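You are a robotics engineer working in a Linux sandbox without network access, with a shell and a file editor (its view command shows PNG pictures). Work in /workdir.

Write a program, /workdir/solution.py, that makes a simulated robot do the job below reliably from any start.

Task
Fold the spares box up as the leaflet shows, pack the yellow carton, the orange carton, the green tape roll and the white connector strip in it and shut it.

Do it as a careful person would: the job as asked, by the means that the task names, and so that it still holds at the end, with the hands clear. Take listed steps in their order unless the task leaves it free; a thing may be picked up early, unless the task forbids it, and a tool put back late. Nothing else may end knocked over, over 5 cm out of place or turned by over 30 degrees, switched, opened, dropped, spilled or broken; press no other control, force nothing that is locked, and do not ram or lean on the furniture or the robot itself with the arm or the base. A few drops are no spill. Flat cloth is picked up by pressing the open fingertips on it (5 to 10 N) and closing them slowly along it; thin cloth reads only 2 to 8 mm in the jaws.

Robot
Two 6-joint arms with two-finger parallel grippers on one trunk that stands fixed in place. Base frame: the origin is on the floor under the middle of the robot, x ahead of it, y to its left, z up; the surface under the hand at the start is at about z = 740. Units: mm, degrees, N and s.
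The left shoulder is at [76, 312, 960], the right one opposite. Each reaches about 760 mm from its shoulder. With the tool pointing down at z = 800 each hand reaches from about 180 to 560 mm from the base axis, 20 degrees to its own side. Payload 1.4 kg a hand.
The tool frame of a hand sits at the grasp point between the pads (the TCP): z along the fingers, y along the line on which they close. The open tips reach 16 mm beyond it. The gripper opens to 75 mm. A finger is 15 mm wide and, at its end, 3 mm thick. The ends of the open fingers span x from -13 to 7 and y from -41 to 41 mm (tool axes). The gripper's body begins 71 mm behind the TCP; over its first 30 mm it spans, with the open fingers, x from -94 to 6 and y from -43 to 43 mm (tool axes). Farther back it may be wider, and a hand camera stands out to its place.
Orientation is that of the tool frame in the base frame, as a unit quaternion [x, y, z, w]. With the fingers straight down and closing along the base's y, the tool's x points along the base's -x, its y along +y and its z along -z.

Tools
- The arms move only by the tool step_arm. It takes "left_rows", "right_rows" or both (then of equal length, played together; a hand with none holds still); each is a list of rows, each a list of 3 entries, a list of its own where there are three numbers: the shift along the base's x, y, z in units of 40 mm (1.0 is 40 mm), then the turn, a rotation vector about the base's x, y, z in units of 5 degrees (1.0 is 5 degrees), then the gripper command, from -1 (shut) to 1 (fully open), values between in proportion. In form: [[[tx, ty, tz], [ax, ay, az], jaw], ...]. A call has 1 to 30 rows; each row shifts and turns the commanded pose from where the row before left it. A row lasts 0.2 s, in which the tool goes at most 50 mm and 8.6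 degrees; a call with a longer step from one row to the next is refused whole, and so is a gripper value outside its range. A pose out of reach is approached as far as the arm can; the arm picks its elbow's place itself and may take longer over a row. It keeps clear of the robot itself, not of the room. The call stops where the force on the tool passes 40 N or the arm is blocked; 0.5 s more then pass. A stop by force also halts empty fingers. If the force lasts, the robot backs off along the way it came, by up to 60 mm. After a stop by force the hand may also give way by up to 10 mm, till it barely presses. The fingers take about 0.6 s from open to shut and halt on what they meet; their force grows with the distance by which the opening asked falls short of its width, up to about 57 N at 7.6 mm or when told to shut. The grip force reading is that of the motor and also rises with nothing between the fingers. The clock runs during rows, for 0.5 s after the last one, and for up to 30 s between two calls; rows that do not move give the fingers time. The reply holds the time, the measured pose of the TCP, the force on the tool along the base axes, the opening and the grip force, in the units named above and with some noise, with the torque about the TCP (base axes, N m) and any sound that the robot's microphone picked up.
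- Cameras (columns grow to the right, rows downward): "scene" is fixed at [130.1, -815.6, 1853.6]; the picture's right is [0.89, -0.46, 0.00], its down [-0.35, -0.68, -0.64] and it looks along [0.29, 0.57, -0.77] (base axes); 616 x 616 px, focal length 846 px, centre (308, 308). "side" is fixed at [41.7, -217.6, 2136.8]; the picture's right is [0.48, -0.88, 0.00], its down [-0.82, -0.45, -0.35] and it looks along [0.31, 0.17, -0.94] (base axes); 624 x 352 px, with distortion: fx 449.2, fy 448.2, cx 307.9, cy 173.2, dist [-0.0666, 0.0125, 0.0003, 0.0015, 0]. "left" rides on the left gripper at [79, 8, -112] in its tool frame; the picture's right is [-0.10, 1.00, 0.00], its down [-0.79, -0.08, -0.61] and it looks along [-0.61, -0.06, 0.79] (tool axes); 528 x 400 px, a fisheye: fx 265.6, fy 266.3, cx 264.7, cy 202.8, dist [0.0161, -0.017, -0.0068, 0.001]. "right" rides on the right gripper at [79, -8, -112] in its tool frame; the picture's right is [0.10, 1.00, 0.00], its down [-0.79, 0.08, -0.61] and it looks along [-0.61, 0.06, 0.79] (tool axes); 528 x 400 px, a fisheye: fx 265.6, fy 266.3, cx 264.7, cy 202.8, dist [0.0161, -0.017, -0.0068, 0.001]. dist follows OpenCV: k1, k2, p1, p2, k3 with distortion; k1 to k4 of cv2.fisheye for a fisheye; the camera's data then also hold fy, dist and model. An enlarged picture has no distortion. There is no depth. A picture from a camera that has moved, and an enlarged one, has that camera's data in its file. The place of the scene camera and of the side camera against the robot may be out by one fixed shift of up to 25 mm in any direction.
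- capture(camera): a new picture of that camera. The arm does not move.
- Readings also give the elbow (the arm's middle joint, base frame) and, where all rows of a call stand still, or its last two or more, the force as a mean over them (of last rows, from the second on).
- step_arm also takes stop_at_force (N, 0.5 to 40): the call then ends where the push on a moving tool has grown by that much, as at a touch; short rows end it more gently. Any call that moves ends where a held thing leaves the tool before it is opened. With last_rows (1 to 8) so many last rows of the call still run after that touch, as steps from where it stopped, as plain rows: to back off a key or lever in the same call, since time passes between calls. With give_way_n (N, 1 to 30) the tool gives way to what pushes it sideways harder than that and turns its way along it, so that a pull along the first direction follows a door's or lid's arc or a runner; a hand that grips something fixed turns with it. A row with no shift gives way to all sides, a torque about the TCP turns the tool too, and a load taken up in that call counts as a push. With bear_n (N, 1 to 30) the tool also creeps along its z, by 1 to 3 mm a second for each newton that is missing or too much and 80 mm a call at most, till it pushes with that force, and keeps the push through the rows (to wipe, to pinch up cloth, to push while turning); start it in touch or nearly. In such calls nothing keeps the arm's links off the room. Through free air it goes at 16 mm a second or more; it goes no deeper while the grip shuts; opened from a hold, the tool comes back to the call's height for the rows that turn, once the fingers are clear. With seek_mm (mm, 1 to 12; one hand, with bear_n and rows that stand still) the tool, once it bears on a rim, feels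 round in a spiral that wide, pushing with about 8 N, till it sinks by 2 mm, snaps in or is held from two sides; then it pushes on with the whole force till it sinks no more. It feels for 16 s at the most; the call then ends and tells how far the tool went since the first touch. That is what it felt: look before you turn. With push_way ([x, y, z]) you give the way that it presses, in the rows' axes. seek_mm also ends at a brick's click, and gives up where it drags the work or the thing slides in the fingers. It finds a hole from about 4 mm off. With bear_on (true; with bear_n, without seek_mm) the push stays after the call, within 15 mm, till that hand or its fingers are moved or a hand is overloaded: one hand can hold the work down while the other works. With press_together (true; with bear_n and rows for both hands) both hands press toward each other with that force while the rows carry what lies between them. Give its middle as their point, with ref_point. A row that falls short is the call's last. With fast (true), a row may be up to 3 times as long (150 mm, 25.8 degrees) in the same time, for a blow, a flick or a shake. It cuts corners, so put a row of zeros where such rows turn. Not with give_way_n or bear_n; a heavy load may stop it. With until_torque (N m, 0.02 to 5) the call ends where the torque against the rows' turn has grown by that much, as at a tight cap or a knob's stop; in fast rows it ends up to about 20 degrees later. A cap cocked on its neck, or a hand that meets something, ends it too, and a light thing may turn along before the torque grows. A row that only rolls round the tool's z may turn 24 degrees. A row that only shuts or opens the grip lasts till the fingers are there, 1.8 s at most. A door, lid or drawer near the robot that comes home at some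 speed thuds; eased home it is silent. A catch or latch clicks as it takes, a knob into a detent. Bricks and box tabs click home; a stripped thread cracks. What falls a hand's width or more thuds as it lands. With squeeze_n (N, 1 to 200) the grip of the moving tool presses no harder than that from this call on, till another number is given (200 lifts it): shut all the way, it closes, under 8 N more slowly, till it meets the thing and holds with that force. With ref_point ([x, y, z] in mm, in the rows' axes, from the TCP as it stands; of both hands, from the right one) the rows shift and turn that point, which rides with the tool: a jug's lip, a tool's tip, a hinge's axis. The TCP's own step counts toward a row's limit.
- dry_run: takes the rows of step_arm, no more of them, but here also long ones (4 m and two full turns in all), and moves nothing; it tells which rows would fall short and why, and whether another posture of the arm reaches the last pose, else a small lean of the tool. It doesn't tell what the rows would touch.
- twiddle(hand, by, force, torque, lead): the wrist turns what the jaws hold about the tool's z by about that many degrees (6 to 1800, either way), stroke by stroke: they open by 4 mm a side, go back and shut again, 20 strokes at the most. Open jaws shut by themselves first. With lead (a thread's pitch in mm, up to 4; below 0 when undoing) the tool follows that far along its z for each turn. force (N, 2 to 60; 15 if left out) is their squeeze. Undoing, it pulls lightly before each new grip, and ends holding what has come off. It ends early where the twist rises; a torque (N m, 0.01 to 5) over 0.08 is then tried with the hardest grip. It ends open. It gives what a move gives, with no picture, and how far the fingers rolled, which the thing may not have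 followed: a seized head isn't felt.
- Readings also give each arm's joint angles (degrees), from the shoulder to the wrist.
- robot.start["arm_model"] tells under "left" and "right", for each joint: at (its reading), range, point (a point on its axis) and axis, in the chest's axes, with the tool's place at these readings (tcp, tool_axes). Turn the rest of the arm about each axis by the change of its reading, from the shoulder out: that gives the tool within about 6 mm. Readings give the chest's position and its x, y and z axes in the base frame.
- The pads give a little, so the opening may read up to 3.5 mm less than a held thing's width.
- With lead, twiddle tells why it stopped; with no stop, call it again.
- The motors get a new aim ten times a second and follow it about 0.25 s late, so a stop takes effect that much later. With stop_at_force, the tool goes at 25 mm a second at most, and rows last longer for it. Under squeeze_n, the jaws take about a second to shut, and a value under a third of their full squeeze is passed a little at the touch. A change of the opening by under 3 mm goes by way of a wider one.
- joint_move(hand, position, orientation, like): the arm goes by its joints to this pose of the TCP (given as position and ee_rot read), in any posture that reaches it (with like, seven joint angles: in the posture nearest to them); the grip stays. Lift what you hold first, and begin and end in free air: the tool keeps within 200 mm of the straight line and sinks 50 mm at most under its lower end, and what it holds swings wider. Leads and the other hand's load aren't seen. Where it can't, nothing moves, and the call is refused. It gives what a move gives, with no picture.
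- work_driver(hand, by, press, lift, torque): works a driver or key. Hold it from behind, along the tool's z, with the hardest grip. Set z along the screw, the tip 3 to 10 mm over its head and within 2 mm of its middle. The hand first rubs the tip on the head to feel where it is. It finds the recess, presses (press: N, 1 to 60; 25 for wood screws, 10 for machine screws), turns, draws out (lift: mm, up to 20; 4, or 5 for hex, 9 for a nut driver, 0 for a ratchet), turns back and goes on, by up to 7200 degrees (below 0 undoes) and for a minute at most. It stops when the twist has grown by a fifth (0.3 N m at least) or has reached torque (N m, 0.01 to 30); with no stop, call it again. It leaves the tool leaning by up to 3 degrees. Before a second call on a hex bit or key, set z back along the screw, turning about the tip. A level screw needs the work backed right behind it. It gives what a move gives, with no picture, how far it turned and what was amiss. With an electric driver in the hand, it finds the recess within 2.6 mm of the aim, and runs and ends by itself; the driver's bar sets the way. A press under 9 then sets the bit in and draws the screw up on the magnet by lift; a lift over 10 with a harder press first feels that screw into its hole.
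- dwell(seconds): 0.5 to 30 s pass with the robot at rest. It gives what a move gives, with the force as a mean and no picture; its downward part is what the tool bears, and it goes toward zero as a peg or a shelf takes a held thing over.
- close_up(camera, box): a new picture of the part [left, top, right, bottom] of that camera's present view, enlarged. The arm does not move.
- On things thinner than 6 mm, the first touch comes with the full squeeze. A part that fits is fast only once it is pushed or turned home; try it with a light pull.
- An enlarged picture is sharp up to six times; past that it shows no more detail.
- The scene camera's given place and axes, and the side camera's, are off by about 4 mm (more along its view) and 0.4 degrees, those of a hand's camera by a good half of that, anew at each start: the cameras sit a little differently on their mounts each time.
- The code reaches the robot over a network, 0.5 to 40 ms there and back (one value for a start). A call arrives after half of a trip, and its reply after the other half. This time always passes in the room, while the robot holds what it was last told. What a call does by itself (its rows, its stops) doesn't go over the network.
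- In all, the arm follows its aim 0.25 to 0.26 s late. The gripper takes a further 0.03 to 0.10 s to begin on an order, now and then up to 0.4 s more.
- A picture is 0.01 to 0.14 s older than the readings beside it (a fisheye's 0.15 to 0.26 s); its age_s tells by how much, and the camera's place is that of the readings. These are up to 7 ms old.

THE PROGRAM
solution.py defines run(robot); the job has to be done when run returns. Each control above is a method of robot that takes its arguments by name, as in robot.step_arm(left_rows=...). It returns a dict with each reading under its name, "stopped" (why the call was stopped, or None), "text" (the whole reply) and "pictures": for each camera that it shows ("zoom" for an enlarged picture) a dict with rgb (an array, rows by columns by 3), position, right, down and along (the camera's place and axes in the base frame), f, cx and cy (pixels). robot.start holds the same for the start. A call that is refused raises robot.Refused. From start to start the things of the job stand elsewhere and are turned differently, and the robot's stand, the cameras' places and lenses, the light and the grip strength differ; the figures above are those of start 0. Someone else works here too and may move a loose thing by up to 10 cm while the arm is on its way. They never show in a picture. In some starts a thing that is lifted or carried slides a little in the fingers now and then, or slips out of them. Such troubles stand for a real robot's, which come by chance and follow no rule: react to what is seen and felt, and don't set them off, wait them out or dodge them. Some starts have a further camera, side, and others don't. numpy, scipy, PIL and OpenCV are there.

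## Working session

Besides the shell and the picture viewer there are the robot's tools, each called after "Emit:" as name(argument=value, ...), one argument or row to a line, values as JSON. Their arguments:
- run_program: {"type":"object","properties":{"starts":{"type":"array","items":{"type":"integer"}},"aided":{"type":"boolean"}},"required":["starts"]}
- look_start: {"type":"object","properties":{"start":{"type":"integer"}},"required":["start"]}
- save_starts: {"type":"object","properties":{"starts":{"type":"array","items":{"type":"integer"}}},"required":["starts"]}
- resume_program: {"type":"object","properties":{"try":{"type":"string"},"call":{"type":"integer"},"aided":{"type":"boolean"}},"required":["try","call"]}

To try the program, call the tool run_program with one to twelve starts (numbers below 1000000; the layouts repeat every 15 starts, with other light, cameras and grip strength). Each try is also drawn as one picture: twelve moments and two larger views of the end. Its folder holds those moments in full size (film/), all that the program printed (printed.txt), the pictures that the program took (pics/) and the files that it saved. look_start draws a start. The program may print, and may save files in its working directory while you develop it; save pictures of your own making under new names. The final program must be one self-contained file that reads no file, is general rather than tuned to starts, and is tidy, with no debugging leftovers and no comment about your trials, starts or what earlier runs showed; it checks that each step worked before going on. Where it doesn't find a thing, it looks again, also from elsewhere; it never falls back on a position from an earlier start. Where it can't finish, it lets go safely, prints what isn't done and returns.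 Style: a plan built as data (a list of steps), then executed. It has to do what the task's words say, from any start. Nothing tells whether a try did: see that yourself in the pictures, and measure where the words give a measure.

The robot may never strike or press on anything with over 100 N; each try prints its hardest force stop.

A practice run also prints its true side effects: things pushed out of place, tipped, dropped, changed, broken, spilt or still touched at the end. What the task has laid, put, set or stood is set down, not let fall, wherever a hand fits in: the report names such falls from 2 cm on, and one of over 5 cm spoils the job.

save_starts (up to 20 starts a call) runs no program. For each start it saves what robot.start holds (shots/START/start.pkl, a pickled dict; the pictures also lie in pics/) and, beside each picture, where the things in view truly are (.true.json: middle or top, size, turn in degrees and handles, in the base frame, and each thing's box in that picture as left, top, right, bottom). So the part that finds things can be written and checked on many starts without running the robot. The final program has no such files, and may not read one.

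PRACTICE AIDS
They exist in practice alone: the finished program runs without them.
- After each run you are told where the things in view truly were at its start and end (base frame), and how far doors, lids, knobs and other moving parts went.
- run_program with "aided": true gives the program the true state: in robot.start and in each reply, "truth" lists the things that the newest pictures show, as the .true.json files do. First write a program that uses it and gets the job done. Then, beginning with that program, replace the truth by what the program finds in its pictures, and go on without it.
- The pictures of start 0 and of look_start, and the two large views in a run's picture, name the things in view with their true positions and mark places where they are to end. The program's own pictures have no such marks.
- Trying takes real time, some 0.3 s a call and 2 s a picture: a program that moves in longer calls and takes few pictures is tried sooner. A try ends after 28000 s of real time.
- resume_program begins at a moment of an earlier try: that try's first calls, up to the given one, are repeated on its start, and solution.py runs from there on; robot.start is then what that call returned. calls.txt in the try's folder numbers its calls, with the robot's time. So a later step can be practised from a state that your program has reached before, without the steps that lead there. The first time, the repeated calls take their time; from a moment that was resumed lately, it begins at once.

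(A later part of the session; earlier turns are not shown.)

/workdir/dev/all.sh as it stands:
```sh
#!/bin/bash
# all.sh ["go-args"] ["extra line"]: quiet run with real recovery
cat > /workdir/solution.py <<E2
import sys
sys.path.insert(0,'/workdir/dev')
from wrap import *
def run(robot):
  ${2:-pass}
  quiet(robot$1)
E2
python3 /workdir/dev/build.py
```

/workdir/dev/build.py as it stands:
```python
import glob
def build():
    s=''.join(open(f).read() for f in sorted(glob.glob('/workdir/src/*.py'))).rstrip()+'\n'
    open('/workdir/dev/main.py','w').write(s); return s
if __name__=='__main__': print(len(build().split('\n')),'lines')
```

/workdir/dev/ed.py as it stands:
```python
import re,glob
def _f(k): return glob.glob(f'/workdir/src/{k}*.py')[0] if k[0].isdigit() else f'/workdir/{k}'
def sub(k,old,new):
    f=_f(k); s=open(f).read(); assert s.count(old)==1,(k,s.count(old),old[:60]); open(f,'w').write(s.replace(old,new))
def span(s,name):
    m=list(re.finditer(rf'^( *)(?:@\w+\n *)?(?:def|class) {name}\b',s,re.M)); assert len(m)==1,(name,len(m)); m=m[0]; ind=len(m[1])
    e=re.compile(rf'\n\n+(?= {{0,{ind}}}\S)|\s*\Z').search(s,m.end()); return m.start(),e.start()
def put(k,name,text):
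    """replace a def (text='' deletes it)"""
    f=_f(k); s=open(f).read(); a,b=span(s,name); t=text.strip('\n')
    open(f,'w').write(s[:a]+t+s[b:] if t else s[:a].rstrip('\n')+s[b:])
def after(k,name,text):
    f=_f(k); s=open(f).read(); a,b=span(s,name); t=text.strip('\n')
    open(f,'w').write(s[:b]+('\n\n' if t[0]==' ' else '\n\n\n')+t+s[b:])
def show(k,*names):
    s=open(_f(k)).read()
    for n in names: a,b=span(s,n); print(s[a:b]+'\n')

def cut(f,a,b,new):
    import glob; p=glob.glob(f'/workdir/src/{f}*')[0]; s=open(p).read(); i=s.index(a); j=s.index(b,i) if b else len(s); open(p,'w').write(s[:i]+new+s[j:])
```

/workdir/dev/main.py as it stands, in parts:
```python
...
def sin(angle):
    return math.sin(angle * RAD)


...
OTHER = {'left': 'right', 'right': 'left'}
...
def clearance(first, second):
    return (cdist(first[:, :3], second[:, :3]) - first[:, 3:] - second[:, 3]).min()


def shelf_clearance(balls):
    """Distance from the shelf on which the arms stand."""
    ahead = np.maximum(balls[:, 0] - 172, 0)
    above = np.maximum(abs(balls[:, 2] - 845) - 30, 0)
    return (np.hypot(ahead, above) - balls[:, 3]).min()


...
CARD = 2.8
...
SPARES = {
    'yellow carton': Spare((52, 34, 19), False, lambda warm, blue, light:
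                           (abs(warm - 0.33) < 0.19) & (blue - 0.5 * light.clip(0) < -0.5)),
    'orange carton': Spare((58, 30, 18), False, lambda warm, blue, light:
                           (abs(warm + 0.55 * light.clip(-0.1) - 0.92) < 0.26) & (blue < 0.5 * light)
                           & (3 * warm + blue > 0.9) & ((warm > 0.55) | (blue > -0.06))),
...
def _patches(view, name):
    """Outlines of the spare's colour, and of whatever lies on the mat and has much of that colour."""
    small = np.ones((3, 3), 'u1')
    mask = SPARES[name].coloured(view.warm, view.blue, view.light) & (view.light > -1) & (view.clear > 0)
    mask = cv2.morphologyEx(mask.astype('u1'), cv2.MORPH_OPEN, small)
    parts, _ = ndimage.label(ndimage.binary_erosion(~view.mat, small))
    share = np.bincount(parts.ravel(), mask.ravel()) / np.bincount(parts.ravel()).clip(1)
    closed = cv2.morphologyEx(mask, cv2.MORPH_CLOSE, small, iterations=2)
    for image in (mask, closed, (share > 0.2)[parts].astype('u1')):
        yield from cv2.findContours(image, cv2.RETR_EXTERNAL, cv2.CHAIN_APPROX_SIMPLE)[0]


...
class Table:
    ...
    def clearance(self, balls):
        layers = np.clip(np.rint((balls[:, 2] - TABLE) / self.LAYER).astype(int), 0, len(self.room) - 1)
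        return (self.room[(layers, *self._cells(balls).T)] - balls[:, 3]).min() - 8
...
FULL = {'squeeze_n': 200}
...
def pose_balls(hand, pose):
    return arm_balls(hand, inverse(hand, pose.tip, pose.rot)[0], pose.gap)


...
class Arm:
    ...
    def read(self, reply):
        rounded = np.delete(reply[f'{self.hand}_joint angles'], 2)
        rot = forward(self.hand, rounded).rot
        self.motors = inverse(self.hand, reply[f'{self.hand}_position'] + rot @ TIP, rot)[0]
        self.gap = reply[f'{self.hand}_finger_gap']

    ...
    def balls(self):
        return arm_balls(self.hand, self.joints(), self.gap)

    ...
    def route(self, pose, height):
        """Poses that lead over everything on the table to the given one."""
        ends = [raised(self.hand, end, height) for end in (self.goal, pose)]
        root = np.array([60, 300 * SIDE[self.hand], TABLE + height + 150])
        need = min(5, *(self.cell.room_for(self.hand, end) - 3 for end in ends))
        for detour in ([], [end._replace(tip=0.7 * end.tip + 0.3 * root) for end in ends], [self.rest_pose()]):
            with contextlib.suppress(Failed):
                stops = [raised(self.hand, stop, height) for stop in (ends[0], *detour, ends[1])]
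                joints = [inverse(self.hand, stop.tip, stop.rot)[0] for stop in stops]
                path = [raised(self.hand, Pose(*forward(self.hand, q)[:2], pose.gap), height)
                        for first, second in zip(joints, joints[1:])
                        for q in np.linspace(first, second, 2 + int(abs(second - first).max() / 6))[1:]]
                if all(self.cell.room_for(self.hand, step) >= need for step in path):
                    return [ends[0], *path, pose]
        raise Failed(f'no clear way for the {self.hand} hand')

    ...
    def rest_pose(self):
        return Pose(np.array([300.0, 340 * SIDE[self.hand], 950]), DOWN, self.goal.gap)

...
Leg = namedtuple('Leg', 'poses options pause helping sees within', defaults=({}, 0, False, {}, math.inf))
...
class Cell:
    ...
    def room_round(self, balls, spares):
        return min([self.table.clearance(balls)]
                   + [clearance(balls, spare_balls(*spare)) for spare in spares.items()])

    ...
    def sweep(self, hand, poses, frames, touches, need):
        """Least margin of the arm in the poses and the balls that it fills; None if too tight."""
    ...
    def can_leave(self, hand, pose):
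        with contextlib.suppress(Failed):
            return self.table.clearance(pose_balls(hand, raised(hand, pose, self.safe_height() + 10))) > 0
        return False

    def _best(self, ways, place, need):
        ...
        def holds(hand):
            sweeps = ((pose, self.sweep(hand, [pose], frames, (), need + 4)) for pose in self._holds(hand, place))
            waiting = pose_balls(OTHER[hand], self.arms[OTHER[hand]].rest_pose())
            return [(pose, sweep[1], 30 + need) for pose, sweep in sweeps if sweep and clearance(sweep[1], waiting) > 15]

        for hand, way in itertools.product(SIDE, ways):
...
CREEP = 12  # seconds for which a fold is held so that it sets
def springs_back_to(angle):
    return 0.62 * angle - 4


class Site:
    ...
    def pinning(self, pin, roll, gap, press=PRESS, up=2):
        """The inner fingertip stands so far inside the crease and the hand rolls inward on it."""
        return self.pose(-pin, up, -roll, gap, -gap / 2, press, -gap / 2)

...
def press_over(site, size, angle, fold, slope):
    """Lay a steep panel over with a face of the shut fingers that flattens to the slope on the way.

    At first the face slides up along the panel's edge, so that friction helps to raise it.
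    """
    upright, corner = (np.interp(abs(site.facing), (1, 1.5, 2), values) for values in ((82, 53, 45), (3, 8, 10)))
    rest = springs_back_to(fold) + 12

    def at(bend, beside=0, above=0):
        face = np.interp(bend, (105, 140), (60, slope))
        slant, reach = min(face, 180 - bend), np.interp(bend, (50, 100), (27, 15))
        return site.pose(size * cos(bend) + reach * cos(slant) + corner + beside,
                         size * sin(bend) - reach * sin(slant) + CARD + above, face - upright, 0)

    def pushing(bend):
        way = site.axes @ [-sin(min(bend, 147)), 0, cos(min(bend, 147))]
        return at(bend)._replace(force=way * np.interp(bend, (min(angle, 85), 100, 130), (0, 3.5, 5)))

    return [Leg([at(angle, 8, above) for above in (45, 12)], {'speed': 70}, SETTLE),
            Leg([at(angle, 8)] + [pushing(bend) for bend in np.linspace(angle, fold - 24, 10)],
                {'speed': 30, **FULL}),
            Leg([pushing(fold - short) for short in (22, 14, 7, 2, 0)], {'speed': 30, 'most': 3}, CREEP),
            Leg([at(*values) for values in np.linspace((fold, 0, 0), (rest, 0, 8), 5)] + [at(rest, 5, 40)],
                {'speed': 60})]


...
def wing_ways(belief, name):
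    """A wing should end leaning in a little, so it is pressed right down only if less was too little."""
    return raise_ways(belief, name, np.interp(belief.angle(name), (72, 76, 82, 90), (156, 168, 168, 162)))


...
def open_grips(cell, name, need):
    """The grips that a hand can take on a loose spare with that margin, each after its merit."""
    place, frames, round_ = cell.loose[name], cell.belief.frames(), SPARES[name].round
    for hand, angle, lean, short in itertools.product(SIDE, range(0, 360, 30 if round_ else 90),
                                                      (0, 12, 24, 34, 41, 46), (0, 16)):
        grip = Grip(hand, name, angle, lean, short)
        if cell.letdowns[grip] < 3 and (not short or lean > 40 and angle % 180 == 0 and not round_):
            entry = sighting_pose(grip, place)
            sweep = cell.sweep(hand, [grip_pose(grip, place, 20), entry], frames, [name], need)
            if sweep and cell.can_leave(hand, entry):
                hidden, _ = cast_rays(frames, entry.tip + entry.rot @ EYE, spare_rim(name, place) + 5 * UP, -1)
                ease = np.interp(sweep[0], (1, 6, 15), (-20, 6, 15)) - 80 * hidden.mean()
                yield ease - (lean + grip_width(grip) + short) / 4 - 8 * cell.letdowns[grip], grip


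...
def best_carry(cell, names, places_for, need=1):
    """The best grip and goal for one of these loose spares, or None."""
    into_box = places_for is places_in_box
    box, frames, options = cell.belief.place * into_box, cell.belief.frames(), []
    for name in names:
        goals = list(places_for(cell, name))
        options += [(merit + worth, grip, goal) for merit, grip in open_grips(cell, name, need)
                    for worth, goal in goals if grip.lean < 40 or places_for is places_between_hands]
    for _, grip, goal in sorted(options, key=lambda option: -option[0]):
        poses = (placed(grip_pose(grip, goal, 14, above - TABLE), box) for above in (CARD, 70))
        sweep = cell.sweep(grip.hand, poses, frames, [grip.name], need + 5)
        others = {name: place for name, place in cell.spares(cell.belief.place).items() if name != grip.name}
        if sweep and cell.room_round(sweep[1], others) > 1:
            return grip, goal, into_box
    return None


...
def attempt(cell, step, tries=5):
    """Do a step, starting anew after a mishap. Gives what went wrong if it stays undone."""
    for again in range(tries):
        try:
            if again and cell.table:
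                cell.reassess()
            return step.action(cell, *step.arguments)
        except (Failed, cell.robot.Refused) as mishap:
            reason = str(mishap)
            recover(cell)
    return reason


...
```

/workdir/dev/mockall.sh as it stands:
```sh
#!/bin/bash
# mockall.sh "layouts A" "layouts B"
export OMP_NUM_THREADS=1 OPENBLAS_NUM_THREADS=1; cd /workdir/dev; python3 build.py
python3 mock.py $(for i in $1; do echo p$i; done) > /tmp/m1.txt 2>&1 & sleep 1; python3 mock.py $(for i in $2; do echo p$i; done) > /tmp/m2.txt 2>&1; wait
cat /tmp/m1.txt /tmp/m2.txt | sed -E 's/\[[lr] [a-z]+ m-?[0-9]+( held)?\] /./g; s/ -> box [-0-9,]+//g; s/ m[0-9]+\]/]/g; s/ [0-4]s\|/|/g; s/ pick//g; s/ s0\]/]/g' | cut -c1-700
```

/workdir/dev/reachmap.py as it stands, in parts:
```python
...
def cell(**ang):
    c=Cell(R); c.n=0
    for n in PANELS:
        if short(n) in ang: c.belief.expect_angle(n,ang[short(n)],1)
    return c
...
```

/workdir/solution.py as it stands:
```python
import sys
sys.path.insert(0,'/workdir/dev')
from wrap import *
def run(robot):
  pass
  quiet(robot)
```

```bash
cd /workdir/dev; export OMP_NUM_THREADS=1 OPENBLAS_NUM_THREADS=1; (python3 sp.py 118_start61 118_start70 118_start64 118_start72 > /tmp/sp0.txt 2>&1 &) ; sleep 5; python3 - <<'EOF'
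from ed import *
sub('20',"balls[:, 0] - 172, 0","balls[:, 0] - 177, 0")
sub('20',"abs(balls[:, 2] - 845) - 30","abs(balls[:, 2] - 848) - 35")
after('60','room_for','''    def clear_of_other(self, hand, balls):
        """Whether the balls of a hand keep well away from the other arm when that is parked."""
        other = self.arms[OTHER[hand]]
        return clearance(balls, pose_balls(other.hand, other.rest_pose())) > 32''')
sub('60',"""            waiting = pose_balls(OTHER[hand], self.arms[OTHER[hand]].rest_pose())
            return [(pose, sweep[1], 30 + need) for pose, sweep in sweeps if sweep and clearance(sweep[1], waiting) > 15]""",
"""            return [(pose, sweep[1], 30 + need) for pose, sweep in sweeps
                    if sweep and self.clear_of_other(hand, sweep[1])]""")
sub('75',"if sweep and cell.can_leave(hand, entry):","if sweep and cell.clear_of_other(hand, sweep[1]) and cell.can_leave(hand, entry):")
sub('75',"if sweep and cell.room_round(sweep[1], others) > 1:","if sweep and cell.room_round(sweep[1], others) > 1 and cell.clear_of_other(grip.hand, sweep[1]):")
sub('45',"""    mask = SPARES[name].coloured(view.warm, view.blue, view.light) & (view.light > -1) & (view.clear > 0)
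    mask = cv2.morphologyEx(mask.astype('u1'), cv2.MORPH_OPEN, small)
""","""    coloured = SPARES[name].coloured(view.warm, view.blue, view.light) & (view.clear > 0)
    mask, with_shade = (cv2.morphologyEx((coloured & (view.light > least)).astype('u1'), cv2.MORPH_OPEN, small)
                        for least in (-1, -2))
""")
sub('45',"""    closed = cv2.morphologyEx(mask, cv2.MORPH_CLOSE, small, iterations=2)
    for image in (mask, closed, (share > 0.2)[parts].astype('u1')):
        yield from cv2.findContours(image, cv2""","""    closed, with_shade = (cv2.morphologyEx(image, cv2.MORPH_CLOSE, small, iterations=2) for image in (mask, with_shade))
    for image in (mask, closed, ndimage.binary_propagation(mask, mask=with_shade), (share > 0.2)[parts]):
        yield from cv2.findContours(image.astype('u1'), cv2""")
EOF
python3 build.py; python3 miss.py 118; echo; timeout 500 python3 sp.py 118_start61 118_start70 118_start64 118_start72; cat /tmp/sp0.txt
```

```text
2134 lines
61 530 orang [(15.4, '423,155,184')] | 61 537 orang [(16.3, '424,163,185')] | 61 543 orang [(17.1, '423,158,184')] | 61 549 orang [(16.4, '422,160,184')] | 67 485 green [(11.2, '350,132,88')] | 67 494 green [] | 70 648 orang [(13.2, '274,78,30')] | 70 653 orang [(0.6, '346,62,27'), (0.6, '346,62,27'), (3.5, '347,60,27')] | 
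hits,false,missed [1515, 4, 43] [6.8 4.8]
hits,false,missed [1081, 3, 53] [6.7 4.9]
```

View /workdir/dev/a.png

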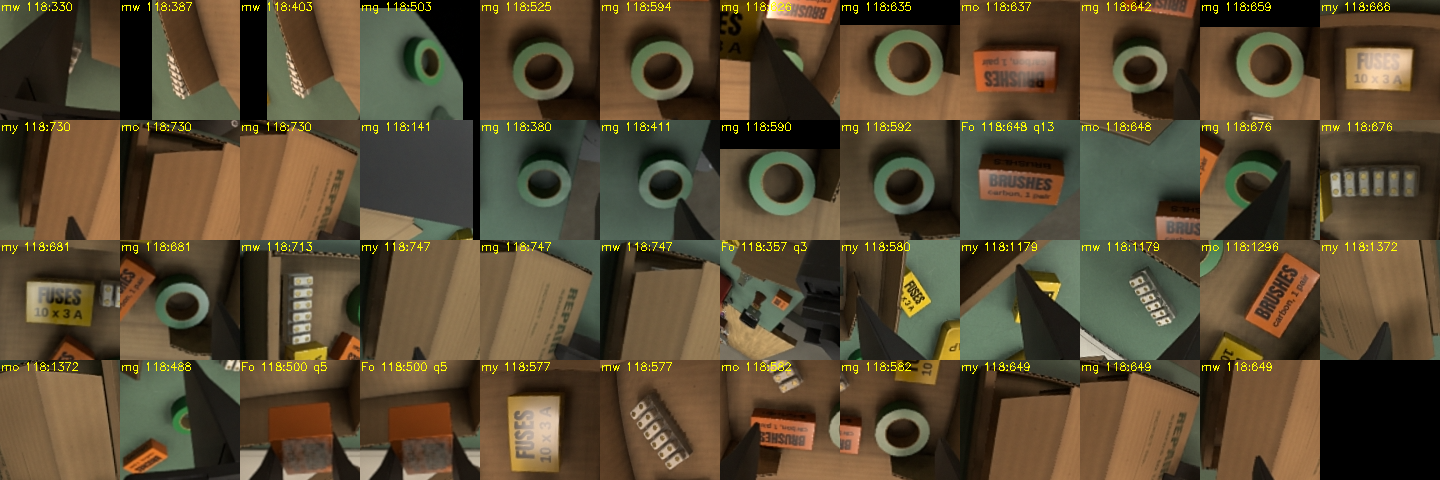

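```bash
cd /workdir/dev; ./mockall.sh "0 1 2 3 4 5 6 7" "8 9 10 11 12 13 14" | sed -E 's/\[[lr] slide [-0-9,]+\]/S/g; s/ t[0-9]+ l[0-9]+( s16)?//g; s/ -> table / >/g' | cut -c1-260
```

```text
2134 lines
L0 483,-186,19 |0| ...S ...|1| ....|2| ..|3| S .|4| .|5| .|6| ...S ....|7| ..|8| [l white] [r yello] [l orang] [l green] >315,175,150 [r green] |9| S .|10| .|11| |12| END
L1 449,-326,18 |0| ......|1| ...S .|2| .|3| .|4| .|5| .|6| .......|7| ..|8| [r white] [r green] [r orang] [l yello] >280,70,0 [r yello] |9| S .|10 26s| S .|11| |12| END
L2 474,-231,-4 |0| ...S ...|1| ....|2| .|3| .|4| .|5| .|6| S ....S ...|7| ..|8| [r green] [l yello] >315,70,300 [r yello] [l orang] >315,70,60 [r orang] [l white] >315,70,240 [r white] |9| S .|10 21s| .|11| |12| END
L3 496,-94,149 |0| ...S ...|1| .S .S .S .|2| ..|3| S .|4| S .|5| .|6| ...S ...|7| ..|8| [l white] [l yello] [l green] [l orang] |9| .|10| .|11| |12| END
L4 506,-162,167 |0| ...S ...|1| ..S .S S .|2 9s| .|3| [l orang] >350,350,90 S .|4 12s| S .|5| .|6| ...S ...|7| ..|8| [l yello] [l orang] [l green] S [r white] >385,175,30 [l white] |9| .|10| S .|11| |12| END
L5 469,-289,-7 |0| ...S ...|1| ....|2| .|3| .|4| .|5| .|6| ...S ...|7| ..|8| [r green] [l yello] >350,70,0 [r yello] [l white] >350,70,0 [r white] [l orang] >350,70,0 [r orang] |9| S .|10 21s| .|11| |12| END
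L6 518,-147,34 |0| ...S ...|1| ....|2| .|3| S .|4| .|5| .|6| S ...S ...|7| ..|8| [l green] [l orang] [l white] >385,210,0 [r white] S [l yello] >385,210,60 [r yello] |9| S .|10| S .|11| |12| END
L7 490,-251,-21 |0| ......|1| ...S .|2| .|3| .|4| .|5| .|6| S ...S ...|7| ..|8| [r green] [l white] >385,35,60 [r white] [l yello] >385,35,60 [r yello] [l orang] >385,35,0 [r orang] |9| S .|10 11s| .|11| |12| END
L8 457,-311,-15 |0| ......|1| ....|2| .|3| .|4| .|5| .|6| S ...S ...|7| ..|8| [r yello] [l white] >280,0,60 [r white] [l orang] >280,0,240 [r orang] [l green] >280,0,60 [r green] |9| S .|10 40s| .|11| |12| END
L9 428,-272,-21 |0| ......|1| ...S .|2| .|3| S .|4| .|5| .|6| S ...S ...|7| ..|8| [r white] [r green] [l orang] >280,0,60 [r orang] [l yello] >280,0,210 [r yello] |9| S .|10 22s| .|11| |12| END
L10 406,-264,-1 |0| .......|1| ....|2| .|3| .|4| .|5| .|6| S ...S ...|7| ..|8| [r white] [r yello] [r green] [r orang] |9| S .|10 23s| .|11| |12| END
L11 436,-387,-20 |0| ......|1| ...S .|2| .|3| S .|4| .|5| .|6| ......|7| ..|8| [r yello] [r orang] [r green] [l white] >315,0,240 [r white] |9| S .|10 31s| .|11| |12| END
L12 471,-152,-15 |0| ...S ...|1| ....|2| .|3| .|4| .|5| .|6| ...S ...|7| ..|8| [l white] [l yello] [l green] [l orang] |9| .|10| .|11| |12| END
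L13 412,-58,-159 |0| ....S ...|1| ...S .|2| ..|3| S .|4| S .|5| .|6| ...S ...|7| ..|8| [l white] [l yello] [l green] [l orang] |9| .|10| .|11| |12| END
L14 443,-265,-14 |0| ......|1| ....|2| .|3| .|4| .|5| .|6| S ...S ...|7| ..|8| [r yello] [r green] [l white] >350,105,0 [r white] [l orang] >350,105,60 [r orang] |9| S .|10 15s| .|11| |12| END
```

```bash
cd /workdir/dev; python3 - <<'EOF'
import re,glob
for d in sorted(glob.glob('../runs/118_*')):
    T=open(d+'/trace.txt').read(); out=[]
    for m in re.finditer(r'\[([lr]) ([lr]lw) m(\d+) held\](.*?)seen [^\n]*?lw=(\d+/\S+)',T,re.S):
        out.append('%s>%s m%s %s =%s'%(m[1],m[2][0],m[3],','.join(re.findall(r'lw(\d+)',m[4])),m[5].split('/')[0]))
    print(d[-2:],' | '.join(out))
EOF
```

```text
60 l>l m504 159,172,104 =106 | l>r m468 143,152,90 =89 | l>r m489 155,158,95 =93
61 l>r m446 144,154,92 =92 | l>l m466 136,145,87 =87 | l>l m482 159,165,99 =99
63 r>l m504 161,169,102 =102 | r>r m468 138,144,85 =84 | r>r m499 160,172,104 =105
64 r>l m468 144,150,88 =87 | r>l m492 168,154,95 =94 | r>r m468 133,145,87 =86 | r>r m495 163,170,102 =102
67 r>l m446 152,155,92 =92 | l>r m446 146,155,93 =89
68 r>l m446 148,154,91 =91 | r>r m444 143,153,91 =90
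69 r>l m446 143,155,93 =94 | r>r m432 135,142,85 =84 | r>r m485 165,172,104 =104
70 r>l m446 149,156,93 =91 | l>r m446 145,154,92 =93
71 r>l m446 148,164,98 =98 | r>r m444 144,154,92 =91
72 l>l m466 133,144,86 =86 | l>l m484 161,172,104 =102 | l>r m504 152,160,96 =98
73 r>r m468 136,152,90 =91
74 r>l m446 148,157,93 =93 | r>r m444 143,154,92 =91
```

```bash
cd /workdir/dev; python3 - <<'EOF'
from ed import *
sub('70',"size * sin(bend) - reach * sin(slant) + CARD + above, face - upright, 0)","size * sin(bend) - reach * sin(slant) + 7 * sin(abs(site.lean)) + above, face - upright, 0)")
sub('70',"np.interp(bend, (min(angle, 85), 100, 130), (0, 3.5, 5)))","np.interp(bend - angle, (0, 45, 75), (0, 3.3, 5)))")
sub('70',"    rest = springs_back_to(fold) + 12\n","    near, rest = min(fold - 24, 132), springs_back_to(fold) + 12\n")
sub('70',"np.linspace(angle, fold - 24, 10)],\n                {'speed': 30, **FULL}),","np.linspace(angle, near, 10)], {'speed': 30, **FULL}),")
sub('70',"Leg([pushing(fold - short) for short in (22, 14, 7, 2, 0)], {'speed': 30, 'most': 3}, CREEP),","Leg([pushing(near + (fold - near) * part) for part in (0.1, 0.4, 0.7, 0.9, 1)],\n                {'speed': 30, 'most': 3}, CREEP),")
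sub('70',"(72, 76, 82, 90), (156, 168, 168, 162)","(72, 76, 82, 90), (157, 168, 168, 162)")
EOF
python3 build.py; cat ../src/10_base.py; awk 'length>120' main.py | wc -l; awk 'length>120 {print FILENAME":"FNR": "$0}' ../src/*.py
```

```text
2134 lines
"""Fold the spares box, pack the four spares in it and shut it.

Lengths are in mm, angles in degrees, forces in N, all in the robot's base frame
unless a docstring says otherwise.
"""
import contextlib
import copy
import functools
import itertools
import math
import re
from collections import Counter, namedtuple

import cv2
import numpy as np
from scipy import ndimage, optimize
from scipy.spatial.distance import cdist


class Failed(Exception):
    """A step cannot be carried out from the present state."""


# ---------------------------------------------------------------- geometry

TABLE = 740.0
UP = np.array([0.0, 0.0, 1.0])
DOWN = np.diag([-1.0, 1.0, -1.0])
RAD = math.pi / 180


def sin(angle):
    return math.sin(angle * RAD)


def cos(angle):
    return math.cos(angle * RAD)


def atan(y, x):
    return math.atan2(y, x) / RAD


def wrap(angle):
    return (angle + 180) % 360 - 180


def rx(angle):
    c, s = cos(angle), sin(angle)
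    return np.array([[1, 0, 0], [0, c, -s], [0, s, c]])


def ry(angle):
    c, s = cos(angle), sin(angle)
    return np.array([[c, 0, s], [0, 1, 0], [-s, 0, c]])


def rz(angle):
    c, s = cos(angle), sin(angle)
    return np.array([[c, -s, 0], [s, c, 0], [0, 0, 1]])


def turn(vector):
    """Rotation matrix of a rotation vector."""
    return cv2.Rodrigues(np.asarray(vector, float) * RAD)[0]


def rotvec(matrix):
    """Rotation vector of a rotation matrix."""
    return cv2.Rodrigues(matrix)[0].ravel() / RAD


def length(vector):
    return float(np.linalg.norm(vector))


def at_place(points, place):
    """Points turned about the upright and shifted by a place: (x, y, angle)."""
    return points @ rz(place[2]).T + (place[0], place[1], 0)


1
../src/70_folds.py:73:             Leg(opening + [site.pinning(1, min(roll, 36), size + 14, 0, 8), site.pinning(22, min(roll, 36) * 0.8, size + 14, 0, 45)])]
```

```bash
cd /workdir/dev; cat > lint.py <<'EOF'
import ast,re,collections
S=open('main.py').read(); T=ast.parse(S)
names=collections.Counter(re.findall(r'[A-Za-z_]\w*',S))
for n in ast.walk(T):
    if isinstance(n,(ast.FunctionDef,ast.ClassDef)) and names[n.name]<2 and n.name not in('run','__init__'): print('unused',n.name)
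    if isinstance(n,(ast.Import,ast.ImportFrom)):
        for a in n.names:
            if names[a.asname or a.name]<2: print('unused import',a.name)
    if isinstance(n,ast.Attribute) and isinstance(n.ctx,ast.Store) and names[n.attr]<2: print('unused attr',n.attr)
for n in T.body:
    if isinstance(n,ast.Assign):
        for t in ast.walk(n.targets[0]):
            if isinstance(t,ast.Name) and names[t.id]<2: print('unused const',t.id)
for f in ast.walk(T):
    if isinstance(f,ast.FunctionDef):
        st={n.id for n in ast.walk(f) if isinstance(n,ast.Name) and isinstance(n.ctx,ast.Store)}|{a.arg for a in f.args.args}; ld={n.id for n in ast.walk(f) if isinstance(n,ast.Name) and isinstance(n.ctx,ast.Load)}
        if st-ld-{'_','self'}: print(f.name,st-ld-{'_','self'})
print([l.strip() for l in S.split('\n') if re.search(r'print\(|open\(|truth|pickle|imwrite',l)])
EOF
python3 lint.py
```

```text
['"""Move to the best of many random guesses, so that the fit starts near the truth."""', "print(f'Stopped because {reason}. Not done:', '; '.join(left.task for left in PLAN[number:]))", "print('The box is folded, packed and shut.')"]
```

```bash
cd /workdir/dev; python3 - <<'EOF'
from ed import *
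sub('70',"""            Leg(opening + [site.pinning(1, min(roll, 36), size + 14, 0, 8), site.pinning(22, min(roll, 36) * 0.8, size + 14, 0, 45)])]""",
"""            Leg(opening + [site.pinning(pin, min(roll, 36) * part, size + 14, 0, up)
                           for pin, part, up in ((1, 1, 8), (22, 0.8, 45))])]""")
sub('80',"except (Failed, cell.robot.Refused) as mishap:","except (Failed, cell.robot.Refused, np.linalg.LinAlgError, cv2.error) as mishap:")
EOF
./all.sh; cp -r ../src /tmp/src_bak8
```

```text
2135 lines
```

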